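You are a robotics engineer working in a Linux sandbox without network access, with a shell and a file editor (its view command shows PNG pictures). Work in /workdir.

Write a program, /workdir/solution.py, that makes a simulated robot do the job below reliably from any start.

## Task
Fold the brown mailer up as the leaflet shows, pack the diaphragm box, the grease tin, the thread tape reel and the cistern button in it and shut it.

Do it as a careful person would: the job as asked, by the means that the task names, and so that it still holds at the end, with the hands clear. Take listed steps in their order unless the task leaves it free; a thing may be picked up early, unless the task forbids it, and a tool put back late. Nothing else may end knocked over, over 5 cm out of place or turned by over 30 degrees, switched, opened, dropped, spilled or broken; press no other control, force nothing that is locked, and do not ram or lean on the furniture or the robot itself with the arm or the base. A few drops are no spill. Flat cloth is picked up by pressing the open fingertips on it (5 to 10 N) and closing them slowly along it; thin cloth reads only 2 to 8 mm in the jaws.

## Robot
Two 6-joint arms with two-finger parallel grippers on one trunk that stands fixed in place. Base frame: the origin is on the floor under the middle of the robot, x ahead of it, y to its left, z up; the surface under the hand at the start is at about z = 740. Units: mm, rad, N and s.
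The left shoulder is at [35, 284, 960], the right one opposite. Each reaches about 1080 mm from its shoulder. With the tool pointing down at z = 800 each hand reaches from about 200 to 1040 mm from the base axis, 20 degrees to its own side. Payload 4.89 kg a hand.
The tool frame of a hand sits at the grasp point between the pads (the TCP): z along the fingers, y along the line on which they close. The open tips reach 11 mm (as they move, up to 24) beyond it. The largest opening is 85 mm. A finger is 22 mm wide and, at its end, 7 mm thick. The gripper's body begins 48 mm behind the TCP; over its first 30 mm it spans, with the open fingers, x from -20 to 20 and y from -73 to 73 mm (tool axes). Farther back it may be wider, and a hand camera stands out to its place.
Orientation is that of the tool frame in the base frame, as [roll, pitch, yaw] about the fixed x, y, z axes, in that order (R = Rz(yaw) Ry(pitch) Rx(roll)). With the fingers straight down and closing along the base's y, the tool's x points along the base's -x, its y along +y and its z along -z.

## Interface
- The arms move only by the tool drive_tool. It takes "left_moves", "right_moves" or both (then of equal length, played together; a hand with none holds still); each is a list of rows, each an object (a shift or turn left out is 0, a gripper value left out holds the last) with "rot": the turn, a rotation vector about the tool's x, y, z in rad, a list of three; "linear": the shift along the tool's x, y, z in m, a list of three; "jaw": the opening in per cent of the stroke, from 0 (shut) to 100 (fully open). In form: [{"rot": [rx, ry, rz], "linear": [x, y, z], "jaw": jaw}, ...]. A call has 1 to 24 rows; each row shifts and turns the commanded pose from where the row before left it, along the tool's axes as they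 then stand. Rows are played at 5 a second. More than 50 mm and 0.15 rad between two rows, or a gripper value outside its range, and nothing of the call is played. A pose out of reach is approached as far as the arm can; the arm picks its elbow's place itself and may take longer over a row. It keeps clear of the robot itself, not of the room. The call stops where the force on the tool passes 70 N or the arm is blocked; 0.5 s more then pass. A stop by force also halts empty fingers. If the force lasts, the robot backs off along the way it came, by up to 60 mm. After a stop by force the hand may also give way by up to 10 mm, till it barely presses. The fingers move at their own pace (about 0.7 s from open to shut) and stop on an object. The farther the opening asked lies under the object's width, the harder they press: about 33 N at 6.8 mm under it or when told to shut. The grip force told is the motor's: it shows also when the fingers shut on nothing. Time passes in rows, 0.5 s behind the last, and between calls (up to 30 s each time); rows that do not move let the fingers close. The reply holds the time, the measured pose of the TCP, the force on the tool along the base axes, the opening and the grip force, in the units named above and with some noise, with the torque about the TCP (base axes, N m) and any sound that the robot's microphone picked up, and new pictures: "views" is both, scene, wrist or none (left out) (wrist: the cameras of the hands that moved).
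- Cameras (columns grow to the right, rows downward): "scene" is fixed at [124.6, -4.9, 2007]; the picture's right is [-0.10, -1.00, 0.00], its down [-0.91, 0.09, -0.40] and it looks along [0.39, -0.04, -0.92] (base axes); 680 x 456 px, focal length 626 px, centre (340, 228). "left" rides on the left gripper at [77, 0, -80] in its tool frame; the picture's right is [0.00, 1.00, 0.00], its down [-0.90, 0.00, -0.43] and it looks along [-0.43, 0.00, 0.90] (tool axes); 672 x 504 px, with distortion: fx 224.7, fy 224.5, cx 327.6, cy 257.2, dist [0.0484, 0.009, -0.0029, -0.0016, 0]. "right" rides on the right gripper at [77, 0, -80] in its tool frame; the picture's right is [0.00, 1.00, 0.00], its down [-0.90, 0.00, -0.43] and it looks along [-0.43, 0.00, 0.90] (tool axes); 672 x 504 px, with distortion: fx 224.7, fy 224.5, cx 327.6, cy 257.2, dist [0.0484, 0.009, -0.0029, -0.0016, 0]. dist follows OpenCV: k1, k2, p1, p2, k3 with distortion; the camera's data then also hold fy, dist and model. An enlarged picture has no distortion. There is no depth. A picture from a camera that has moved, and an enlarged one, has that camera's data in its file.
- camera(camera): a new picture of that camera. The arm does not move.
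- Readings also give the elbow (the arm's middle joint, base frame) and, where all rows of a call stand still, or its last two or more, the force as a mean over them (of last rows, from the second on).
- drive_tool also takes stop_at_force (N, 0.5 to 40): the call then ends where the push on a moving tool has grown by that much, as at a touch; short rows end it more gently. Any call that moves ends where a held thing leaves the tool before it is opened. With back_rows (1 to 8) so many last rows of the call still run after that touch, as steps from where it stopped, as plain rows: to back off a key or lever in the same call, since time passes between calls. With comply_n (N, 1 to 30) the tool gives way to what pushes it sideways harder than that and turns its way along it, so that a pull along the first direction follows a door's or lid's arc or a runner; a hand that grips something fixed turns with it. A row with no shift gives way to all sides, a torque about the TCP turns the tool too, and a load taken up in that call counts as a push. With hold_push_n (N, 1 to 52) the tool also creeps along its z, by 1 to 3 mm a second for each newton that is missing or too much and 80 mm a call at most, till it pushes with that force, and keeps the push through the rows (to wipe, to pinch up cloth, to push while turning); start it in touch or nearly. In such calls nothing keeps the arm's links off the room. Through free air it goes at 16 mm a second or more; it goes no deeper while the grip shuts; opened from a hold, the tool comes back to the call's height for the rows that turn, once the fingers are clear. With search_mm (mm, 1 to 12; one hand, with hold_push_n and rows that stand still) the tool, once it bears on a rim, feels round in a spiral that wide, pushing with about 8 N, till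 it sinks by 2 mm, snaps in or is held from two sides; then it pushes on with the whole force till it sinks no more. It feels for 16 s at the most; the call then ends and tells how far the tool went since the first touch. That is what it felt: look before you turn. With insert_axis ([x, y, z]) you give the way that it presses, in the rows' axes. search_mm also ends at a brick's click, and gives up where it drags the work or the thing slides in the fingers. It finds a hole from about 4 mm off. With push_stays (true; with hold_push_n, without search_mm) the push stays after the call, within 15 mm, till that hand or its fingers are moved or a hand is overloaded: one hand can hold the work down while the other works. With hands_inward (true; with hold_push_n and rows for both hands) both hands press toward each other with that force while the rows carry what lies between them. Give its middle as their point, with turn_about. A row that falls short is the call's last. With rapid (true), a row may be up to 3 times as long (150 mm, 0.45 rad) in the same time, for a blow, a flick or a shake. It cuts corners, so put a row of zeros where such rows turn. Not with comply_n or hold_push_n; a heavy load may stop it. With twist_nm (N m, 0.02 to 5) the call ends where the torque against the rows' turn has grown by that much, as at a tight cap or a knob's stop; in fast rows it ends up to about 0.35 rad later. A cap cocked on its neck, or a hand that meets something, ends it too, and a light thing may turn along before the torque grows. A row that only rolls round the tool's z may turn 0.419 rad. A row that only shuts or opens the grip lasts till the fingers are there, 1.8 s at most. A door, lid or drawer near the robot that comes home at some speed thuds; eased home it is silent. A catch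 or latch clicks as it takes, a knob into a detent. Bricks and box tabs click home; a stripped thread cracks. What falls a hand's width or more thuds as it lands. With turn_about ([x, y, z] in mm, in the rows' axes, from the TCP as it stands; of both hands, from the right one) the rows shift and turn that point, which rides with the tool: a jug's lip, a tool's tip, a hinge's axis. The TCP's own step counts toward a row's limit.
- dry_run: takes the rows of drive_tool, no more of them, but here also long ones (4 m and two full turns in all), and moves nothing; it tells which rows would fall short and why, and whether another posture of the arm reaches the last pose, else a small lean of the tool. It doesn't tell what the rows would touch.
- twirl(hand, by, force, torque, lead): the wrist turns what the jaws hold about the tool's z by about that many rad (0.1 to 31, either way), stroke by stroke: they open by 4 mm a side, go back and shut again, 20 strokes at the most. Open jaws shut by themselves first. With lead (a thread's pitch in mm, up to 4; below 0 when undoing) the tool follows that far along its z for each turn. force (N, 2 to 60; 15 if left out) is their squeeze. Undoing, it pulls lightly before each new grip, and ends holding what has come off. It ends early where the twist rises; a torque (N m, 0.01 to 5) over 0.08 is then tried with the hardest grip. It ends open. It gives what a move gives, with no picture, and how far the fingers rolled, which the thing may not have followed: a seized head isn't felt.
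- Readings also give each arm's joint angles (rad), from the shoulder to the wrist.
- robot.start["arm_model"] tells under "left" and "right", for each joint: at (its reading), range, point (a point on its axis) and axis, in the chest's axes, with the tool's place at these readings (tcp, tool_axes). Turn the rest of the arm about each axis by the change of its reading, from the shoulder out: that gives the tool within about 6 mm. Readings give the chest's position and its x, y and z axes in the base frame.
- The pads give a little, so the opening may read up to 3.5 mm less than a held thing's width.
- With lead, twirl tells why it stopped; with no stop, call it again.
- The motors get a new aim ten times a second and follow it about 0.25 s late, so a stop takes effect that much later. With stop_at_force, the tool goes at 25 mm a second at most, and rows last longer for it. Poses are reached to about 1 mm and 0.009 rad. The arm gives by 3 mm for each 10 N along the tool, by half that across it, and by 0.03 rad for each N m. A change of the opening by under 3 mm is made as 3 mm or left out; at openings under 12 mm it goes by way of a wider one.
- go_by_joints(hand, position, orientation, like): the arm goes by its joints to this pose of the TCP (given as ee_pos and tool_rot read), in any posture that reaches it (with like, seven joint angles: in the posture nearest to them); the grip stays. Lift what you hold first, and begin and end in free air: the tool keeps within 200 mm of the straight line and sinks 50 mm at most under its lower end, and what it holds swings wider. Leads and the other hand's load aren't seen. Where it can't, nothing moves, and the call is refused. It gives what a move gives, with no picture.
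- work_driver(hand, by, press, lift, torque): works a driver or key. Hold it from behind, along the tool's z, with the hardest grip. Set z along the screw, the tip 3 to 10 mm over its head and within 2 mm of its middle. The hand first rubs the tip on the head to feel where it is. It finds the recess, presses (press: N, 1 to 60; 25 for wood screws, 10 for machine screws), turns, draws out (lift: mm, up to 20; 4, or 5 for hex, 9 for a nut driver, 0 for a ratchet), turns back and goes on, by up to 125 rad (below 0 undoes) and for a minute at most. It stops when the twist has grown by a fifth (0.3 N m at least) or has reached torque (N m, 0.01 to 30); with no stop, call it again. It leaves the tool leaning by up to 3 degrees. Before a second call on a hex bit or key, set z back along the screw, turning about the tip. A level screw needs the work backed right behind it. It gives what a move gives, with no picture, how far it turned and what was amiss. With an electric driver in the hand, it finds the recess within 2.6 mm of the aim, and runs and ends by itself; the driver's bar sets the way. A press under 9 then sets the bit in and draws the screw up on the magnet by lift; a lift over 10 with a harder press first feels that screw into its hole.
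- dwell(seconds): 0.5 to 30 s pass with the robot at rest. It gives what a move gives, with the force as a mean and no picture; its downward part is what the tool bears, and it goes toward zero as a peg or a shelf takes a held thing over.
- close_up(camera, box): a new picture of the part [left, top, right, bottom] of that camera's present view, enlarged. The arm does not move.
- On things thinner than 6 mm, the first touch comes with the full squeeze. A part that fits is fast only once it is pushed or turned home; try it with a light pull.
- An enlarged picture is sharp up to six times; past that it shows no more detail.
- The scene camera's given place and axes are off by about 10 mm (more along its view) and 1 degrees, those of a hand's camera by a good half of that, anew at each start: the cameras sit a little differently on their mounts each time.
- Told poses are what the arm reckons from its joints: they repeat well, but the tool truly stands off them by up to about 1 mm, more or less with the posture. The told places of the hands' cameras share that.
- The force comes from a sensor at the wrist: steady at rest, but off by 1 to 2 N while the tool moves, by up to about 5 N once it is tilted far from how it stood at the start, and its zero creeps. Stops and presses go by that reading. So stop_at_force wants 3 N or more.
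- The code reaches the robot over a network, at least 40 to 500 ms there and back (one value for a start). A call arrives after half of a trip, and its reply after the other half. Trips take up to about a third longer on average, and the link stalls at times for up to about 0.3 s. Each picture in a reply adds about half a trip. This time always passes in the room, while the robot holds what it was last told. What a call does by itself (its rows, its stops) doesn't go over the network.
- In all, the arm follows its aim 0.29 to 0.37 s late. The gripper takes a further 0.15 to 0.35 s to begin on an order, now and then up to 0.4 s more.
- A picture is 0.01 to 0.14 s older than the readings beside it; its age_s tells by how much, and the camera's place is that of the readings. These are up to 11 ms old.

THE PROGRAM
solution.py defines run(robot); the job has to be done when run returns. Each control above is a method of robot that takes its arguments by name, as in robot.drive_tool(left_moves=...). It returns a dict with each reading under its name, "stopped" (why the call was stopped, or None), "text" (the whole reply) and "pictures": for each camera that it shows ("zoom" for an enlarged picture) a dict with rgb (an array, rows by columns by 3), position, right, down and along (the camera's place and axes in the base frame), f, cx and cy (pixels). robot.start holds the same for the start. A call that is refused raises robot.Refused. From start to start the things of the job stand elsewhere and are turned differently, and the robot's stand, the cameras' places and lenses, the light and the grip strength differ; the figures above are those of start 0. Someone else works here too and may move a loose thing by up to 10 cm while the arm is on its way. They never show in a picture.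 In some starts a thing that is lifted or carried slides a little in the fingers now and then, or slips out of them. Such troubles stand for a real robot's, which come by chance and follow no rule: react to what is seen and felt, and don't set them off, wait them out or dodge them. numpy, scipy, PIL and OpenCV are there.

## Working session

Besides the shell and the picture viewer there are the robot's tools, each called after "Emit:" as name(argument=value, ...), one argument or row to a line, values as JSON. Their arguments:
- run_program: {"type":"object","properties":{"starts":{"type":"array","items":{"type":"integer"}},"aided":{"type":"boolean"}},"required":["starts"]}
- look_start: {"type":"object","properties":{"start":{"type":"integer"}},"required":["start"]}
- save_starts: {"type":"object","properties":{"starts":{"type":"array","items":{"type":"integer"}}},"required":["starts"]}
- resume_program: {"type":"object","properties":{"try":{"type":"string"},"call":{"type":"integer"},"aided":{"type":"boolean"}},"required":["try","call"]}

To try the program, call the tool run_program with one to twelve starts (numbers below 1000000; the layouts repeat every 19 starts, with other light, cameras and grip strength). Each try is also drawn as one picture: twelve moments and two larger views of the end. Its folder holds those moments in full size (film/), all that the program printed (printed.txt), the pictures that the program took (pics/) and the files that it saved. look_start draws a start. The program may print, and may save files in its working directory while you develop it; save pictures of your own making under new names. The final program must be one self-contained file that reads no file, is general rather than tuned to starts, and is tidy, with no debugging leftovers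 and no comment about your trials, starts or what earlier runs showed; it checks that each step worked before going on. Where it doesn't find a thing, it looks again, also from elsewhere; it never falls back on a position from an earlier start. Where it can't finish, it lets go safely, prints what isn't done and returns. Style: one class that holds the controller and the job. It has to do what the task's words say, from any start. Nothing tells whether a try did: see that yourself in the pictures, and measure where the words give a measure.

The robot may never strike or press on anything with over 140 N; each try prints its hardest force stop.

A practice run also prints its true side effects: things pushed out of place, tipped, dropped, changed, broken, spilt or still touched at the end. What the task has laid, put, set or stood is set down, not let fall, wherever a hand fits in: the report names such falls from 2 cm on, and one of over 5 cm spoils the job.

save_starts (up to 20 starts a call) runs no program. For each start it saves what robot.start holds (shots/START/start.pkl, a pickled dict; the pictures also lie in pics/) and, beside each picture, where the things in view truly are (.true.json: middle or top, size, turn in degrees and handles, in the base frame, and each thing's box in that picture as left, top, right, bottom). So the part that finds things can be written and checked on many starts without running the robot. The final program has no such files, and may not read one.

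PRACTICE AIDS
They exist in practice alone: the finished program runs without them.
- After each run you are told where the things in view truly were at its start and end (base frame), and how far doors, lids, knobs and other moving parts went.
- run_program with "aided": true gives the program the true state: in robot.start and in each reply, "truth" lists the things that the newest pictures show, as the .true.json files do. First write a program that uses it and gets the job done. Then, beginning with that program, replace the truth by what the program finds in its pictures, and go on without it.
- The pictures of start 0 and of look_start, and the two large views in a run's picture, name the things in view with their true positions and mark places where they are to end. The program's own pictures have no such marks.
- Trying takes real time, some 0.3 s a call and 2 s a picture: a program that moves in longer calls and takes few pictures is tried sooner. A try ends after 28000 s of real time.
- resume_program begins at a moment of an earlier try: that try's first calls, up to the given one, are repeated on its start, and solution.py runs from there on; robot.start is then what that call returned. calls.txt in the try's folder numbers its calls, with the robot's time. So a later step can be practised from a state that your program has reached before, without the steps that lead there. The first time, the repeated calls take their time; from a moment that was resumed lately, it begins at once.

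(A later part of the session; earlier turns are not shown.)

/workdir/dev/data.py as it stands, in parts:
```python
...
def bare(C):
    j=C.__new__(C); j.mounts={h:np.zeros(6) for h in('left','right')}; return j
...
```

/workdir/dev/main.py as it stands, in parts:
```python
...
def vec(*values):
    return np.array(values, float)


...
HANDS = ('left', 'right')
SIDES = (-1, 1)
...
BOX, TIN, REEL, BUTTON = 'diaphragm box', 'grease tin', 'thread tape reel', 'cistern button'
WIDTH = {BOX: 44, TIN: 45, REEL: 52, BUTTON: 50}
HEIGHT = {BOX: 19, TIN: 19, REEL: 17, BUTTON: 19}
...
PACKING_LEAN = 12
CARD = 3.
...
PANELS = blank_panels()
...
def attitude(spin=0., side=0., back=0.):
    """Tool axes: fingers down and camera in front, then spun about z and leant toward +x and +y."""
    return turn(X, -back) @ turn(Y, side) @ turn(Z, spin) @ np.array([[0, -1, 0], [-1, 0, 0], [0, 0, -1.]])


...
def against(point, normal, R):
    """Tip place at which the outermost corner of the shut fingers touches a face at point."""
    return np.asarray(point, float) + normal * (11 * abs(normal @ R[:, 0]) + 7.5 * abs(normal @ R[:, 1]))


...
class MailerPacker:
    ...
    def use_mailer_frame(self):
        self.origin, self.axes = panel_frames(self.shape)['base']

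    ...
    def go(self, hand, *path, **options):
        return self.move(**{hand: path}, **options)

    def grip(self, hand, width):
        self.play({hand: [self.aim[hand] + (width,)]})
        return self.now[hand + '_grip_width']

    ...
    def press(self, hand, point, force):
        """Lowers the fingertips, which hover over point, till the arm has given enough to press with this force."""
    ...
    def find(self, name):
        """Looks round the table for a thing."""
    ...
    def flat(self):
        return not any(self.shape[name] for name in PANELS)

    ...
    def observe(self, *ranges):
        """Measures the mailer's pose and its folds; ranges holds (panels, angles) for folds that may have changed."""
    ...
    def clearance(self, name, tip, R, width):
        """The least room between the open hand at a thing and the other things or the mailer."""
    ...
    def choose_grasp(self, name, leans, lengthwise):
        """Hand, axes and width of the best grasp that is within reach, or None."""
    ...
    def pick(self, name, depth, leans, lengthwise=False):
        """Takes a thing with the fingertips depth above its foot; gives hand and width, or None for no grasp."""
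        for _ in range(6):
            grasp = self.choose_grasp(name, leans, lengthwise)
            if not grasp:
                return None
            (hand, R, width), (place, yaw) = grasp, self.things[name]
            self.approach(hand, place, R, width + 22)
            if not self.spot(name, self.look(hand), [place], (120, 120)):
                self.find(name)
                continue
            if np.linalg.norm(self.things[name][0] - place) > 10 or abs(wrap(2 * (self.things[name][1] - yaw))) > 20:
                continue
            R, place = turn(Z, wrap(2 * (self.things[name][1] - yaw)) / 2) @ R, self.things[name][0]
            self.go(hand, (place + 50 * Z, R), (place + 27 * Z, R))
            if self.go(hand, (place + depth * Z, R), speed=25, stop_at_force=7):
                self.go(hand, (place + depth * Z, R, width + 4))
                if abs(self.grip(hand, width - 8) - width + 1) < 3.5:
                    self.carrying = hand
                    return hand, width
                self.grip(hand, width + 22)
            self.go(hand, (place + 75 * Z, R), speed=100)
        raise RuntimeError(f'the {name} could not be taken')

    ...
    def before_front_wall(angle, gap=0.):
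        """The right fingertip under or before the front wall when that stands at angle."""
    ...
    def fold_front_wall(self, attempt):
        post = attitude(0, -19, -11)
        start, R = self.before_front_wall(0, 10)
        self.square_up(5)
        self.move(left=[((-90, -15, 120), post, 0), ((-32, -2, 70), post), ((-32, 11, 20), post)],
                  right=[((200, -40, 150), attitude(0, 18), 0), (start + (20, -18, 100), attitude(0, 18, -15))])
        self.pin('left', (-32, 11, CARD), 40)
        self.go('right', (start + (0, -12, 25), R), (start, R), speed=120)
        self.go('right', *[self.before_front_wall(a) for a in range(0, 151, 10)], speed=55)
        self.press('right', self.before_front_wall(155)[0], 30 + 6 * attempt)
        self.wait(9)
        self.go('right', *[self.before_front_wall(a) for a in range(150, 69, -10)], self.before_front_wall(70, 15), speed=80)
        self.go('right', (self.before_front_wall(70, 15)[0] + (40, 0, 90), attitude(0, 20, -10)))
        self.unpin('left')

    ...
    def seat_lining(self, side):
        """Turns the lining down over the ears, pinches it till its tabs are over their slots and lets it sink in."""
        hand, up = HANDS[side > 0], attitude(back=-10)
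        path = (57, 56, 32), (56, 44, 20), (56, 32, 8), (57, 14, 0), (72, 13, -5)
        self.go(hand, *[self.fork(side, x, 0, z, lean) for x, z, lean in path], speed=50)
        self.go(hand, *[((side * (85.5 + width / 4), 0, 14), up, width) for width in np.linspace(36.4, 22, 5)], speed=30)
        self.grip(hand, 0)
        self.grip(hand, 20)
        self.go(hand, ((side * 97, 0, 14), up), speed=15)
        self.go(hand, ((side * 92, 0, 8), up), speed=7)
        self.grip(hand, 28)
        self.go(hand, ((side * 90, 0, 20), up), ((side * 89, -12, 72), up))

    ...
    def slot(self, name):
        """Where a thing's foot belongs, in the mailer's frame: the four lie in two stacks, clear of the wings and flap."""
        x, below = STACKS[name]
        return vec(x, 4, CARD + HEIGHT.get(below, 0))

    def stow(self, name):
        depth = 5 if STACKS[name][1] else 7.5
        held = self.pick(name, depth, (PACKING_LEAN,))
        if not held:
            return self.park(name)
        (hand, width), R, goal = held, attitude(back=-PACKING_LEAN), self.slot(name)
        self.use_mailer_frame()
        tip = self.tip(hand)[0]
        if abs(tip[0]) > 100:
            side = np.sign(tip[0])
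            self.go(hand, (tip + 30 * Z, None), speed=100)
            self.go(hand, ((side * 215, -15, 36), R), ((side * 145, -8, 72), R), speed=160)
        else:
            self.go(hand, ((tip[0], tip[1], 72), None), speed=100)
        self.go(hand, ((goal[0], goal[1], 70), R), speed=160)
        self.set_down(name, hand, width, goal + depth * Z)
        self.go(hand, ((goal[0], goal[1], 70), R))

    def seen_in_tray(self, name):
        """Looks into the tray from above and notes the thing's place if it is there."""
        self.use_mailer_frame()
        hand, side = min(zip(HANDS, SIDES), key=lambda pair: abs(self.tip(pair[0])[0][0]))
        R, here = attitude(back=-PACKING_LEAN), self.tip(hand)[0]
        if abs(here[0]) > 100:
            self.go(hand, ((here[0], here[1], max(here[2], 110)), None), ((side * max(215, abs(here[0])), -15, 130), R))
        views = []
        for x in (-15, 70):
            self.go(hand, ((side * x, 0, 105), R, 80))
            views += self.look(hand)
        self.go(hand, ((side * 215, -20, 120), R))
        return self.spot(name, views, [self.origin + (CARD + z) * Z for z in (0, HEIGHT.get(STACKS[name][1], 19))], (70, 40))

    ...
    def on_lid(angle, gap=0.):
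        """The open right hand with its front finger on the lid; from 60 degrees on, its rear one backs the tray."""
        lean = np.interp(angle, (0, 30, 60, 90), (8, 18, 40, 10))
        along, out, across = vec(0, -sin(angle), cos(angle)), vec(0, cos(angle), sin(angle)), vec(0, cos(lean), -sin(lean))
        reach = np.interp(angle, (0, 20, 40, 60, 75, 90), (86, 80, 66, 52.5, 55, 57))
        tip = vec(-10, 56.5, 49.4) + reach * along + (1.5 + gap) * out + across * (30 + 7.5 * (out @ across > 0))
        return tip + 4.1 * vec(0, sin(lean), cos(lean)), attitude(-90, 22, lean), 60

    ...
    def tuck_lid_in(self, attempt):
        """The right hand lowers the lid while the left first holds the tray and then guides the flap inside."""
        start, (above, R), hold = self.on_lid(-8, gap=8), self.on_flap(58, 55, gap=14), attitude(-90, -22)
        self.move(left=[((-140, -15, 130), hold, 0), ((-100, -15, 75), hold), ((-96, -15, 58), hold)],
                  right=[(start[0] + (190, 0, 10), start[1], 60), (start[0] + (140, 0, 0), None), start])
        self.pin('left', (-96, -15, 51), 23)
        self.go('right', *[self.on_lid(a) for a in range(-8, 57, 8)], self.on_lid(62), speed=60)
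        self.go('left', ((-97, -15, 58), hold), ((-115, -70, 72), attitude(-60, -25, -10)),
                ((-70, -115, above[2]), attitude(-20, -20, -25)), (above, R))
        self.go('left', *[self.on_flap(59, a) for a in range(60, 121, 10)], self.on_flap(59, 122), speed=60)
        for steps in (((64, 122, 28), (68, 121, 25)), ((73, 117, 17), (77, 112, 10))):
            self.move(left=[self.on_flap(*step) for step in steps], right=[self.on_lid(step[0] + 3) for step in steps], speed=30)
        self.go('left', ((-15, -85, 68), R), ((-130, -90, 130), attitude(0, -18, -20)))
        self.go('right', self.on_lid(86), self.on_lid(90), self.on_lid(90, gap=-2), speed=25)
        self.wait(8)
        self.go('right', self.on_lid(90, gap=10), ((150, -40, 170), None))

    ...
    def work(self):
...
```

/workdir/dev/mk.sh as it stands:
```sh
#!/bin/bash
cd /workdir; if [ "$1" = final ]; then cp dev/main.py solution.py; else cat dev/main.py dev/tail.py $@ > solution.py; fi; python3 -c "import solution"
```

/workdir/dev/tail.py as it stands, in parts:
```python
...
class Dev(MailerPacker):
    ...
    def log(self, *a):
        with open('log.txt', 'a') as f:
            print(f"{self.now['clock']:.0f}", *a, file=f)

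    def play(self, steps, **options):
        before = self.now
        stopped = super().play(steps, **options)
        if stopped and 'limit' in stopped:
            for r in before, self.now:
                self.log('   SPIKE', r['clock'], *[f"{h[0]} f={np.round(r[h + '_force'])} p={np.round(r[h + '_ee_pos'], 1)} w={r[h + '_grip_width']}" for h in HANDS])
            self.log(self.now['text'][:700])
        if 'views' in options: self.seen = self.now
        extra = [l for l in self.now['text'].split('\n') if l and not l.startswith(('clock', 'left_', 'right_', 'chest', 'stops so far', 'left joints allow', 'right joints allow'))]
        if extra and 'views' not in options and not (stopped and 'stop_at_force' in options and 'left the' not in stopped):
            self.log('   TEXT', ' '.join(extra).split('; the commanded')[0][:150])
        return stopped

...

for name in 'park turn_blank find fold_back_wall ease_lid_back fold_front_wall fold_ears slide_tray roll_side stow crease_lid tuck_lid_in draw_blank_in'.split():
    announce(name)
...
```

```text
Folding the front wall: stopped in row 16 (left hand): the force on the tool passed its limit at 70 N (the readings are from after the stop); the commanded pose is now the measured one
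Rolling the left side: stopped in row 2 (right hand): the force on the tool passed its limit at 70 N (the readings are from after the stop); the commanded pose is now the measured one
The mailer is folded, packed and shut.

start 75: the program ran to its end; ended at 748 s after 379 calls; force stops 2, the hardest at 70 N; side effects: none; picture: runs/047_start75/film.png
truly, at the start (base frame, mm): brown mailer middle [656.0, 37.0, 741.0], turned -76.0 degrees; diaphragm box middle [865.0, 408.0, 749.0], turned -35.0 degrees; brown mailer inside top [660.0, 38.0, 743.0], turned -76.0 degrees; grease tin middle [636.0, 511.0, 749.0], turned -24.0 degrees; thread tape reel middle [636.0, -249.0, 748.0], turned 114.0 degrees; cistern button middle [795.0, -183.0, 749.0], turned -34.0 degrees; brown mailer right inner wall middle [696.0, -130.0, 741.0], turned to 0.0 degrees (shut 90.0, open 0.0); brown mailer right wall top middle [690.0, -104.0, 741.0], turned to 0.0 degrees (shut 90.0, open 0.0); brown mailer right outer wall middle [684.0, -77.0, 741.0], turned to -0.0 degrees (shut 90.0, open 0.0); brown mailer right front ear middle [606.0, -93.0, 741.0], turned to -0.0 degrees (shut 90.0, open 0.0); brown mailer left inner wall middle [615.0, 204.0, 741.0], turned to 0.0 degrees (shut 90.0, open 0.0); brown mailer right back ear middle [760.0, -56.0, 741.0], turned to 0.0 degrees (shut 90.0, open 0.0); brown mailer left wall top middle [621.0, 177.0, 741.0], turned to 0.0 degrees (shut 90.0, open 0.0); brown mailer left front ear middle [552.0, 129.0, 741.0], turned to -0.0 degrees (shut 90.0, open 0.0); brown mailer left outer wall middle [628.0, 151.0, 741.0], turned to -0.0 degrees (shut 90.0, open 0.0); brown mailer left back ear middle [706.0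, 167.0, 741.0], turned to 0.0 degrees (shut 90.0, open 0.0)
truly, at the end (base frame, mm): brown mailer right wall top middle [610.0, -36.0, 789.0], turned to 91.0 degrees (shut 90.0, open 0.0); brown mailer left wall top middle [615.0, 144.0, 789.0], turned to 91.5 degrees (shut 90.0, open 0.0); brown mailer right outer wall middle [610.0, -39.0, 766.0], turned to 89.4 degrees (shut 90.0, open 0.0); brown mailer left outer wall middle [615.0, 148.0, 766.0], turned to 89.4 degrees (shut 90.0, open 0.0); brown mailer right lid wing middle [609.0, -26.0, 772.0], turned to 94.2 degrees (shut 90.0, open 0.0); brown mailer right inner wall middle [610.0, -32.0, 766.0], turned to 88.2 degrees (shut 90.0, open 0.0); brown mailer left lid wing middle [614.0, 132.0, 772.0], turned to 103.1 degrees (shut 90.0, open 0.0); brown mailer left inner wall middle [615.0, 141.0, 766.0], turned to 87.6 degrees (shut 90.0, open 0.0); brown mailer lid middle [613.0, 54.0, 789.0], turned to 89.0 degrees (shut 90.0, open 0.0); brown mailer tuck flap middle [559.0, 56.0, 768.0], turned to 90.5 degrees (shut 90.0, open 0.0); brown mailer front wall middle [556.0, 56.0, 765.0], turned to 89.2 degrees (shut 90.0, open 0.0); brown mailer back wall middle [669.0, 53.0, 766.0], turned to 91.3 degrees (shut 90.0, open 0.0)
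truly, parts that move: brown mailer right inner wall turns from 90 (shut) to 0 (open) degrees: 0 at the start, 0 to 109.3 on the way, 88.2 at the end; brown mailer right wall top turns from 90 (shut) to 0 (open) degrees: 0 at the start, -0.1 to 97.2 on the way, 91 at the end; brown mailer right outer wall turns from 90 (shut) to 0 (open) degrees: -0 at the start, -0 to 90.6 on the way, 89.4 at the end; brown mailer right front ear turns from 90 (shut) to 0 (open) degrees: -0 at the start, -78.9 to 160.5 on the way, 89.5 at the end; brown mailer left inner wall turns from 90 (shut) to 0 (open) degrees: 0 at the start, 0 to 109.1 on the way, 87.6 at the end; brown mailer right back ear turns from 90 (shut) to 0 (open) degrees: 0 at the start, -76.7 to 156.5 on the way, 89.5 at the end; brown mailer left wall top turns from 90 (shut) to 0 (open) degrees: 0 at the start, -0.5 to 98 on the way, 91.5 at the end; brown mailer left front ear turns from 90 (shut) to 0 (open) degrees: -0 at the start, -78.9 to 160.5 on the way, 89.5 at the end
Folding the front wall: stopped in row 16 (left hand): the force on the tool passed its limit at 70 N (the readings are from after the stop); the commanded pose is now the measured one
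Rolling the left side: stopped in row 2 (right hand): the force on the tool passed its limit at 70 N (the readings are from after the stop); the commanded pose is now the measured one
The mailer is folded, packed and shut.
```

```bash
cd /workdir
cd runs; for s in 58 61 62 69 71 74 75; do echo "== $s"; grep -E "SPIKE|TEXT stopped" 047_start$s/log.txt | cut -c1-175; done; grep -A8 -m1 "SPIKE" 047_start61/log.txt | tail -7 | cut -c1-300
```

```text
== 58
235    TEXT stopped in row 4 (left hand): the held thing left the tool
268    TEXT stopped in row 4 (left hand): the held thing left the tool
304    TEXT stopped in row 4 (left hand): the held thing left the tool
470    SPIKE 468.8 l f=[-4. -3. 29.] p=[586.8  98.8 768.4] w=0.0 r f=[ 0. 11.  1.] p=[581.4 -35.9 779.2] w=41.0
470    SPIKE 470.4 l f=[-1.  1.  2.] p=[587.6  98.6 769. ] w=0.0 r f=[-1. -1.  1.] p=[581.9 -35.3 778.5] w=27.0
470    TEXT stopped in row 4 (left hand): the force on the tool passed its limit at 70 N (the readings are from after the stop)
517    SPIKE 515.9 l f=[-3. -3. 32.] p=[587.1  89.8 768.4] w=0.0 r f=[-0. 10. -1.] p=[581.9 -44.1 778.1] w=41.0
517    SPIKE 516.9 l f=[-0.  0.  1.] p=[587.2  90.4 769.1] w=0.0 r f=[0. 1. 1.] p=[582.3 -43.9 777.6] w=33.1
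517    TEXT stopped in row 2 (left hand): the force on the tool passed its limit at 70 N (the readings are from after the stop)
716    TEXT stopped in row 6 (left hand): the held thing left the tool
== 61
182    TEXT stopped in row 3 (left hand): the held thing left the tool
213    TEXT stopped in row 4 (left hand): the held thing left the tool
246    TEXT stopped in row 3 (left hand): the held thing left the tool
266    SPIKE 261.8 l f=[-7.  2. 42.] p=[481.9  92.  766.3] w=0.0 r f=[-1. -1. -1.] p=[347.1   3.1 743.3] w=0.0
266    SPIKE 265.9 l f=[-0.  1.  5.] p=[483.6  92.8 768.1] w=0.0 r f=[-1. -1.  2.] p=[445.4   3.4 798.1] w=0.0
266    TEXT stopped in row 16 (left hand): the force on the tool passed its limit at 70 N (the readings are from after the stop)
== 62
196    TEXT stopped in row 4 (left hand): the held thing left the tool
228    TEXT stopped in row 4 (left hand): the held thing left the tool
264    TEXT stopped in row 4 (left hand): the held thing left the tool
501    SPIKE 500.3 l f=[  1. -14.  -2.] p=[430.  144.2 777.3] w=41.7 r f=[-2.  2. 32.] p=[435.2  10.  768.2] w=0.0
501    SPIKE 501.3 l f=[ 0. -2.  2.] p=[430.3 144.2 777.8] w=32.8 r f=[-1.  0.  4.] p=[435.6  10.6 769.1] w=0.0
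501    TEXT stopped in row 2 (right hand): the force on the tool passed its limit at 70 N (the readings are from after the stop)
== 69
174    TEXT stopped in row 3 (left hand): the held thing left the tool
206    TEXT stopped in row 4 (left hand): the held thing left the tool
240    TEXT stopped in row 3 (left hand): the held thing left the tool
461    SPIKE 459.7 l f=[ -0. -12.  -2.] p=[432.9 128.2 778.7] w=41.4 r f=[-2.  1. 34.] p=[440.5  -7.1 768.1] w=0.0
461    SPIKE 460.8 l f=[1. 0. 1.] p=[433.  128.8 778.5] w=32.7 r f=[0. 2. 3.] p=[440.9  -6.4 769.1] w=0.0
461    TEXT stopped in row 2 (right hand): the force on the tool passed its limit at 70 N (the readings are from after the stop)
== 71
154    TEXT stopped in row 3 (left hand): the held thing left the tool
186    TEXT stopped in row 4 (left hand): the held thing left the tool
223    TEXT stopped in row 3 (left hand): the held thing left the tool
245    SPIKE 240.4 l f=[-8.  1. 43.] p=[482.   91.9 766.8] w=0.0 r f=[ 2.  2. -1.] p=[348.7   4.  741.8] w=0.0
245    SPIKE 244.6 l f=[-3.  0.  6.] p=[483.7  92.6 767.7] w=0.0 r f=[-1.  2.  3.] p=[445.1   4.4 798.6] w=0.0
245    TEXT stopped in row 16 (left hand): the force on the tool passed its limit at 70 N (the readings are from after the stop)
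284    SPIKE 279.6 l f=[-7.  2. 40.] p=[484.1  94.2 766.6] w=0.0 r f=[ 2.  1. -2.] p=[349.8   6.7 742.3] w=0.0
284    SPIKE 283.7 l f=[-3.  2.  7.] p=[484.8  94.5 767.8] w=0.0 r f=[0. 1. 3.] p=[445.2   6.4 799.2] w=0.0
284    TEXT stopped in row 16 (left hand): the force on the tool passed its limit at 70 N (the readings are from after the stop)
472    SPIKE 470.4 l f=[-5. -2. 36.] p=[438.3 100.6 768.3] w=0.0 r f=[ 3. 12. -1.] p=[434.8 -35.3 778.7] w=41.4
472    SPIKE 472.3 l f=[-1.  1.  4.] p=[439.2  99.7 769. ] w=0.0 r f=[ 1. -2.  1.] p=[435.6 -33.1 778.7] w=22.8
472    TEXT stopped in row 5 (left hand): the force on the tool passed its limit at 70 N (the readings are from after the stop)
== 74
153    TEXT stopped in row 4 (left hand): the held thing left the tool
186    TEXT stopped in row 4 (left hand): the held thing left the tool
220    TEXT stopped in row 3 (left hand): the held thing left the tool
240    SPIKE 236.3 l f=[-8.  2. 40.] p=[482.8  72.9 766.7] w=0.0 r f=[2. 2. 1.] p=[350.8 -13.7 742.6] w=0.0
240    SPIKE 240.4 l f=[-6.  5. 14.] p=[484.6  74.2 767.8] w=0.0 r f=[-2.  0.  7.] p=[447.1 -14.4 797.8] w=0.0
240    TEXT stopped in row 16 (left hand): the force on the tool passed its limit at 70 N (the readings are from after the stop)
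490    SPIKE 489.4 l f=[  0. -13.  -0.] p=[434.2 126.4 779.2] w=41.5 r f=[-3.  2. 34.] p=[439.6  -9.1 768.7] w=0.0
490    SPIKE 490.3 l f=[ 1. -3.  0.] p=[434.5 126.5 779.9] w=33.1 r f=[0. 2. 1.] p=[439.5  -8.4 769.7] w=0.0
490    TEXT stopped in row 2 (right hand): the force on the tool passed its limit at 70 N (the readings are from after the stop)
771    TEXT stopped in row 2 (right hand): the held thing left the tool
== 75
95    TEXT stopped in row 3 (left hand): the held thing left the tool
130    TEXT stopped in row 4 (left hand): the held thing left the tool
167    TEXT stopped in row 4 (left hand): the held thing left the tool
189    SPIKE 184.5 l f=[-7.  3. 38.] p=[580.8  87.4 766.7] w=0.0 r f=[-1. -0.  0.] p=[446.4  -0.8 742.1] w=0.0
189    SPIKE 188.6 l f=[-0.  1.  4.] p=[583.1  87.5 767.8] w=0.0 r f=[-3. -2.  4.] p=[544.6  -1.  797.6] w=0.0
189    TEXT stopped in row 16 (left hand): the force on the tool passed its limit at 70 N (the readings are from after the stop)
444    SPIKE 442.5 l f=[ -1. -12.   0.] p=[533.  143.2 778. ] w=42.7 r f=[-4.  1. 29.] p=[537.7   8.  768.1] w=0.0
444    SPIKE 443.5 l f=[-1. -1.  2.] p=[533.4 142.8 778.2] w=33.1 r f=[-4. -1.  6.] p=[537.4   8.2 768.8] w=0.0
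444    TEXT stopped in row 2 (right hand): the force on the tool passed its limit at 70 N (the readings are from after the stop)
725    TEXT stopped in row 2 (right hand): the held thing left the tool
266 clock: 265.9
left_ee_pos: [483.6, 92.8, 768.1]
left_tool_rot: [-2.791, 0.196, -3.129]
left_force: [-0.1, 1.2, 4.6]
left_torque: [0.08, 0.13, -0.05]
left_grip_width: 0.0
left_grasp_force: 16.3
```

```bash
cd /workdir/runs; grep -A12 "stow diaphragm" 047_start58/log.txt | head -16 | cut -c1-130; echo; grep -A9 "park cistern" 047_start66/log.txt | head -12| cut -c1-130; echo; grep -A12 "stow thread" 047_start73/log.txt | head -14| cut -c1-130; echo; grep -h -c "shove" 047_start*/log.txt | tr '\n' ' '; grep -h "f False" 047_start*/log.txt | wc -l; grep -h -E "OBSERVE FAILED|NOT SEEN|find " 047_start*/log.txt | cut -c1-100; grep -h "observe" 047_start*/log.txt | sed -E 's/.*q=([0-9.]+).*err ([-0-9.]+),([-0-9.]+),([-0-9.]+).*/\1 \2 \3 \4/' | awk 'NF==4{if($1<q||!q)q=$1; for(i=2;i<5;i++){a=$i<0?-$i:$i; if(a>m[i])m[i]=a}} END{print q,m[2],m[3],m[4]}'
```

```text
681 stow diaphragm box
685     spot diap L33 0.86 [-348  140    0] err [ 1. -0.  0.] 
696     spot diap L34 0.42 NOT SEEN err None 
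696 find diaphragm box
706     spot diap L36 0.87 [-391  181    0] err [ 1. -1.  0.] 
716    TEXT stopped in row 6 (left hand): the held thing left the tool
716 ERROR in stow stopped in row 6 (left hand): the held thing left the tool; the commanded pose is now the measured one
716 WITHDRAW
729   observe L37 q=0.98 (-42,89.9,-0.1) err 0.8,-0.1,-0.1 front=91 back=91 LFE=90 LBE=90/90 LWn=-11/-12 LW=91/89 LT=90/90 LL=90 R
738     spot diap L39 0.00 NOT SEEN err None 
738 find diaphragm box
742 stow diaphragm box
748     spot diap L41 0.86 [-354  153    0] err [ 1. -1.  0.] 
766     down diap [-0.1 -0.6  1.7]
774     spot diap L43 0.90 [-77  93   3] err [ 1. -0.  0.] 
774 stow grease tin

79 park cistern button
83     spot cist L10 0.90 [180 321   0] err [-0.  1.  0.] 
94 WITHDRAW
106     spot cist L11 0.91 [240 291   0] err [-0.  1.  0.] 
109     spot cist L12 0.91 [240 291   0] err [-0.  1.  0.] 
126     down cist [ 0.2 -1.5  0.2]
129     spot cist L13 0.90 [240 290   0] err [1. 2. 0.] 
133   observe L14 q=0.99 (-45,151.2,21.0) err 0.8,-0.3,-0.0
133 turn_blank
133     shove [150  65] to [-50 131] 0

586 stow thread tape reel
590     spot thre L34 0.93 [259 179   0] err [-2.  1.  0.] 
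599    TEXT stopped in row 4 (right hand): the held thing left the tool
599 ERROR in stow stopped in row 4 (right hand): the held thing left the tool; the commanded pose is now the measured one
599 WITHDRAW
613   observe L35 q=0.98 (-57,90.6,0.1) err -0.5,1.1,0.1 front=91 back=91 LFE=90 LBE=90/90 LWn=-11/-12 LW=89/89 LT=90/91 LL=90 RFE
622     spot thre L37 0.00 NOT SEEN err None 
622 find thread tape reel
625 stow thread tape reel
629     spot thre L39 0.92 [249 174   0] err [-2.  2.  0.] 
647     down thre [-0.2 -0.9  2.2]
654     spot thre L41 0.90 [-25  93   3] err [-1.  1.  0.] 
654 stow cistern button
658     spot cist L42 0.92 [310 270   0] err [-1.  2.  0.] 

3 5 4 2 1 3 4 4 4 4 3 2 3
696     spot diap L34 0.42 NOT SEEN err None 
696 find diaphragm box
738     spot diap L39 0.00 NOT SEEN err None 
738 find diaphragm box
622     spot thre L37 0.00 NOT SEEN err None 
622 find thread tape reel
0.89 3.5 1.9 0.6
```

```bash
cd /workdir/runs; for s in 58 61 62 66 68 69 70 71 72 73 74 75; do echo -n "$s: "; grep -E "^[0-9]+ (fold_back_wall|ease_lid_back|fold_front_wall|fold_ears|slide_tray|roll_side|crease_lid|tuck_lid_in|stow|park)" 047_start$s/log.txt | awk '{printf "%s ", substr($2,1,1) substr($2,6,2) (($2=="roll_side")?$3:"")}'; grep observe 047_start$s/log.txt | tail -1 | grep -o -E "q=[0-9.]+| lid=[0-9/]+| flap=[0-9/]+" | tr '\n' ' '; echo; done
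```

```text
58: p p p p fba eli ffr fea fea s_t rsi1 rsi1 rsi1 rsi-1 s_t s s s s s ce_ tli q=0.96  lid=86/88  flap=90 
61: p p fba eli ffr ffr fea fea s_t rsi1 rsi-1 s_t s s s s ce_ tli q=0.90  lid=86  flap=90 
62: p p fba eli ffr fea fea s_t rsi1 rsi-1 rsi-1 s_t s s s s ce_ tli q=0.99  lid=85/88  flap=90 
66: p p p fba eli ffr fea fea s_t rsi1 rsi-1 s_t s s s s ce_ tli q=0.93  lid=87  flap=90 
68: p p fba eli ffr fea fea s_t rsi1 rsi-1 s_t s s s s ce_ tli q=0.96  lid=85  flap=90 
69: p p p fba eli ffr fea fea s_t rsi1 rsi-1 rsi-1 s_t s s s s ce_ tli q=0.97  lid=86  flap=90 
70: p p fba eli ffr fea fea s_t rsi1 rsi1 rsi-1 s_t s s s s ce_ tli q=0.97  lid=85  flap=90 
71: p p p fba eli ffr ffr ffr fea fea s_t rsi1 rsi1 rsi-1 s_t s s s s ce_ tli q=0.97  lid=86  flap=90 
72: p fba eli ffr fea fea s_t rsi1 rsi-1 s_t s s s s ce_ tli q=0.95  lid=85  flap=90 
73: p p fba eli ffr fea fea s_t rsi1 rsi-1 s_t s s s s s ce_ tli q=0.97  lid=86  flap=90 
74: p p fba eli ffr ffr fea fea s_t rsi1 rsi-1 rsi-1 s_t s s s s ce_ tli q=0.97  lid=85  flap=90 
75: p fba eli ffr ffr fea fea s_t rsi1 rsi-1 rsi-1 s_t s s s s ce_ tli q=0.97  lid=86  flap=90 
```

```bash
cd /workdir/runs; awk '/roll_side 1 0/{f=1} f{print} /roll_side -1 0/{if(f)exit}' 047_start70/log.txt | cut -c1-190; grep -h -B3 -A2 "f False" 047_start*/log.txt | cut -c1-110; grep -h "\[seated\]" 047_start*/log.txt | grep -o -E " [LR](IW|WT)=[0-9]+" | tr -d '\n' | cut -c1-900
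```

```text
405 roll_side 1 0
411     press l 33 32N z=-8.7 clicks 0
420 [lifted] (-50,16,741) 0 0 BW=86 FW=90 LBE=89 LFE=90 RBE=91 RFE=92 RIW=12 RLWn=-13 ROW=91 RWT=51 | 2,-2,31 3,-0,2
434 [seated] (-49,16,741) 0 0 BW=86 FW=90 LBE=89 LFE=90 RBE=88 RFE=89 RIW=62 ROW=51 RWT=52 | 3,-1,31 -0,0,0
442     press r 32 31N z=35.6 clicks 0
453   observe L26 q=0.99 (-52,16.0,0.3) err -1.9,0.5,0.3 front=91 back=87 LFE=90 LBE=90/89 RFE=90 RBE=90/90 RWn=-14/-13 RW=52/51 RT=44/48 RL=63/62
453 roll_side 1 1
459     press l 33 33N z=-8.9 clicks 0
477 [wing] (-51,16,741) 1 0 BW=86 FW=90 LBE=89 LFE=90 RFE=92 | 2,-2,34 0,-0,-0
480 [lifted] (-51,16,741) 1 0 BW=86 FW=90 LBE=89 LFE=90 RBE=90 RFE=92 RIW=62 RLWn=-13 ROW=79 RWT=50 | 2,-2,34 1,-0,-0
494 [seated] (-51,16,741) 1 0 BW=86 FW=90 LBE=89 LFE=90 RBE=90 RFE=90 RIW=102 ROW=90 RWT=77 | 1,-1,34 -0,0,0
500    TEXT heard: click, click
501     press r 32 29N z=38.1 clicks 2
514   observe L27 q=0.99 (-53,17.2,0.7) err -1.9,0.7,-0.3 front=90 back=89 LFE=90 LBE=90/89 RFE=90 RBE=90/90 RWn=-11/-13 RW=89/89 RT=90/90 RL=90/90
514 roll_side -1 0
133   observe L14 q=0.99 (-45,151.2,21.0) err 0.8,-0.3,-0.0
133 turn_blank
133     shove [150  65] to [-50 131] 0
144       f False [1 2 2] z=-0.2 [0 0 0] z=0.1
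149   observe L16 q=0.98 (-45,151.1,20.9) err 0.9,-0.4,-0.1
149 turn_blank
--
109   observe L13 q=0.98 (23,152.4,90.2) err -1.9,0.9,0.2
109 turn_blank
109     shove [150 -65] to [-50 150] 28
129       f False [0 0 0] z=-0.6 [0 0 0] z=0.2
135   observe L15 q=0.98 (-9,86.6,35.5) err -1.7,1.1,-0.5
135 turn_blank
--
82   observe L10 q=0.98 (24,147.1,87.0) err -0.9,-0.4,-0.0
82 turn_blank
82     shove [150 -65] to [-50 150] 29
100       f False [0 0 0] z=-0.4 [0 0 1] z=-0.1
106   observe L12 q=0.98 (-6,87.1,36.2) err -0.5,-0.4,0.2
106 turn_blank
 RIW=99 RWT=80 LIW=102 LWT=77 RIW=88 RWT=91 RIW=99 RWT=80 LIW=101 LWT=78 RIW=88 RWT=91 RIW=100 RWT=79 LIW=100 LWT=79 RIW=88 RWT=91 RIW=99 RWT=80 LIW=102 LWT=77 RIW=88 RWT=91 RIW=100 RWT=79 LIW=99 LWT=80 RIW=89 RWT=91 RIW=100 RWT=78 LIW=99 LWT=80 RIW=87 RWT=92 RIW=62 RWT=52 RIW=102 RWT=77 LIW=99 LWT=80 RIW=90 RWT=90 RIW=100 RWT=79 LIW=100 LWT=80 RIW=88 RWT=91 RIW=100 RWT=78 LIW=101 LWT=78 RIW=88 RWT=91 RIW=102 RWT=77 LIW=102 LWT=77 RIW=89 RWT=90 RIW=100 RWT=79 LIW=99 LWT=80 RIW=86 RWT=94 RIW=100 RWT=79 LIW=99 LWT=80 RIW=88 RWT=91
```

```bash
cd /workdir/dev; python3 - <<'E'
p='/workdir/dev/main.py'; s=open(p).read()
def rep(a,b):
    global s
    assert s.count(a)==1,(s.count(a),a)
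    s=s.replace(a,b)
rep("""        self.go('right', *[self.before_front_wall(a) for a in range(0, 151, 10)], speed=55)
""","""        self.go('right', *[self.before_front_wall(a) for a in range(0, 111, 10)], speed=55)
        self.go('right', *[self.before_front_wall(a) for a in range(120, 151, 10)], speed=15)
""")
rep("""        \"\"\"Turns the lining down over the ears, pinches it till its tabs are over their slots and lets it sink in.\"\"\"
        hand, up = HANDS[side > 0], attitude(back=-10)
""","""        \"\"\"Turns the lining down over the ears, pinches it till its tabs are over their slots and lets it sink in.

        The other hand eases its pressure during the pinch, so that the tray can follow the fingers.\"\"\"
        (hand, other), up = HANDS[::-side], attitude(back=-10)
        pin, post = self.tip(other)
""")
rep("""        self.go(hand, *[((side * (85.5 + width / 4), 0, 14), up, width) for width in np.linspace(36.4, 22, 5)], speed=30)
        self.grip(hand, 0)
""","""        self.go(other, (against((*pin[:2], CARD - 1), Z, post), post), speed=20)
        self.go(hand, ((side * 91, 0, 14), up, 22), speed=30)
        self.grip(hand, 0)
        self.go(other, (pin, post), speed=25)
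""")
rep("self.on_lid(90, gap=-2), speed=25)","self.on_lid(90, gap=-3.5), speed=25)")
rep("""    def seen_in_tray(self, name):""","""    def draw_to_slot(self, name):
        \"\"\"Presses on a thing that lies askew in the tray and draws it to its slot, or else to where it can be taken.\"\"\"
        self.use_mailer_frame()
        place, goal, R = self.axes.T @ (self.things[name][0] - self.origin), self.slot(name), attitude(back=-18)
        if abs(place[2] - goal[2]) > 5:
            goal = self.slot(REEL)
        hand, side = HANDS[int(place[0] > 0)], SIDES[int(place[0] > 0)]
        top = vec(*np.clip(place[:2], (-55, -30), (55, 25)), place[2] + HEIGHT[name])
        above = top * (1, 1, 0) + 75 * Z
        self.go(hand, ((side * 215, -20, 120), R, 0), (above, R), (top + 10 * Z, R))
        self.press(hand, top, 9)
        end = self.tip(hand)[0] + (goal - place) * (1, 1, 0)
        self.go(hand, (end, R), speed=20)
        self.go(hand, ((end[0], end[1], 75), R), speed=60)

    def seen_in_tray(self, name):""")
rep("""        for _ in range(6):
            if not self.attempt(f'Packing the {name}', self.stow, name):
                self.observe()
            if not self.seen_in_tray(name):
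                self.find(name)
            elif np.linalg.norm(self.axes.T @ (self.things[name][0] - self.origin) - self.slot(name)) < 13:
                return
""","""        action = self.stow
        for attempt in range(8):
            if not self.attempt(f'Packing the {name}', action, name):
                self.observe()
            action = self.stow
            if not self.seen_in_tray(name):
                self.find(name)
            elif np.linalg.norm(self.axes.T @ (self.things[name][0] - self.origin) - self.slot(name)) < 8 + attempt:
                return
            elif not self.choose_grasp(name, (PACKING_LEAN,), False):
                action = self.draw_to_slot
""")
open(p,'w').write(s)
p='/workdir/dev/tail.py'; s=open(p).read()
rep("stow crease_lid","stow draw_to_slot crease_lid")
rep("""            self.log(self.now['text'][:700])\n""","")
rep("if extra and 'views' not in options and","if extra and 'views' not in options and not ('left the' in (stopped or '') and not self.carrying) and")
open(p,'w').write(s)
E
cat > /tmp/body.py <<'E'

class Askew(Dev):
    """Sets one thing down at a wrong place in the tray, to exercise the recovery."""
    wrong = None
    def set_down(self, name, hand, width, tip):
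        if self.wrong and self.wrong[0] == name and not self.flat() and abs(tip[0]) < 100:
            _, there, lower = self.wrong; self.wrong = None
            self.log('ASKEW', name, there)
            tip = vec(*there, tip[2] - lower)
            self.go(hand, ((*there, 70), None), speed=100)
        super().set_down(name, hand, width, tip)

def run(robot):
    j = Askew(robot)
    T = robot.start.get('truth') or []
    T = T['things'] if isinstance(T, dict) else T
    m = [t for t in T if t['name'] == 'brown mailer']
    key = (round(m[0]['centre'][0] / 2), round(m[0]['centre'][1] / 2)) if m else (0, 0)
    for (x, y), wrong in {(612, 57): (BOX, (-50, -22), 0), (571, 46): (REEL, (46, -20), 0), (536, 13): (TIN, (45, -22), 19), (656, 37): (BUTTON, (44, -10), 0), (625, 6): (BOX, (10, 20), 0)}.items():
        if abs(key[0] * 2 - x) < 4 and abs(key[1] * 2 - y) < 4: j.wrong = wrong
    j.work()
E
./mk.sh /tmp/body.py; python3 - <<'E'
import sys; sys.path.insert(0,'/workdir/dev')
from data import bare
from main import *
j=bare(MailerPacker); j.edge=420
j.shape={**dict.fromkeys(PANELS,90.),'x':-50.,'y':510.,'yaw':0.,'lid':0.,'flap':0.,'left wing':-12.,'right wing':-13.,'base':0.}
for name,pos,others in ((BOX,(10,20,3),{}),(BOX,(-50,-22,3),{}),(BOX,(-25,4,3),{}),(TIN,(33,4,3),{BOX:(-36,4,3)}),(TIN,(45,-22,3),{BOX:(-36,4,3)}),(TIN,(-26,4,22),{BOX:(-36,4,3)}),(REEL,(46,-20,3),{BOX:(-36,4,3),TIN:(-36,4,22)}),(BUTTON,(44,-10,20),{BOX:(-36,4,3),TIN:(-36,4,22),REEL:(33,4,3)})):
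    j.things={k:(vec(*v)+(-50,510,0),90.) for k,v in {**others,name:pos}.items()}
    g=j.choose_grasp(name,(12,),False); R=attitude(back=-12)
    print(name,pos,g and (g[0],round(math.degrees(math.atan2(-g[1][1,1],-g[1][0,1])))), round(j.clearance(name,j.things[name][0]+7*Z,R,WIDTH[name]+22),1))
E
```

```text
diaphragm box (10, 20, 3) ('right', 0) 9.7
diaphragm box (-50, -22, 3) ('left', 0) -3.0
diaphragm box (-25, 4, 3) ('left', 0) 13.9
grease tin (33, 4, 3) ('right', -60) -18.5
grease tin (45, -22, 3) ('right', 45) -0.9
grease tin (-26, 4, 22) ('left', 30) 7.9
thread tape reel (46, -20, 3) ('right', 75) -3.9
cistern button (44, -10, 20) ('right', -45) -9.1
```

```bash
cd /workdir/dev; python3 - <<'E'
p='/workdir/dev/main.py'; s=open(p).read()
def rep(a,b):
    global s
    assert s.count(a)==1,(s.count(a),a)
    s=s.replace(a,b)
rep("""                self.find(name)
            elif np.linalg.norm(self.axes.T @ (self.things[name][0] - self.origin) - self.slot(name)) < 8 + attempt:
                return
            elif not self.choose_grasp(name, (PACKING_LEAN,), False):
                action = self.draw_to_slot
""","""                self.find(name)
                continue
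            off = self.in_frame(name) - self.slot(name)
            if np.linalg.norm(off) < 8 + attempt:
                return
            if abs(off[2]) < 5 and attempt % 3 < 2 or not self.choose_grasp(name, (PACKING_LEAN,), False):
                action = self.draw_to_slot
""")
rep("place, goal, R = self.axes.T @ (self.things[name][0] - self.origin), self.slot(name), attitude(back=-18)","place, goal, R = self.in_frame(name), self.slot(name), attitude(back=-18)")
rep("""    def stow(self, name):""","""    def in_frame(self, name):
        return self.axes.T @ (self.things[name][0] - self.origin)

    def stow(self, name):""")
open(p,'w').write(s)
E
./mk.sh /tmp/body.py; cp main.py main_048.py
python3 ghost.py "(0,1)" 12 2>&1 | tail -12 | cut -c1-150
```

```text
0 370 The mailer is folded, packed and shut.
   t 665 diap[-222   67]>[-290  100] grea[-129  375]>[-290  290] shove0
   turn_ears_in>fold_ears left joint3 6
   roll_side>lift_side right joint3 7
   roll_side>lift_side left joint3 9
   shut>tuck_lid_in left joint3 7
   shut>observe left joint3 11
1 570 The mailer is folded, packed and shut.
   t 697 diap[-145  131]>[-290  130] grea[103 346]>[500 290] thre[530 119]>[550 110] shove0
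   observe>look_from right wall 15
   turn_blank>shove left reach 8
   turn_blank>shove right wall 34
```

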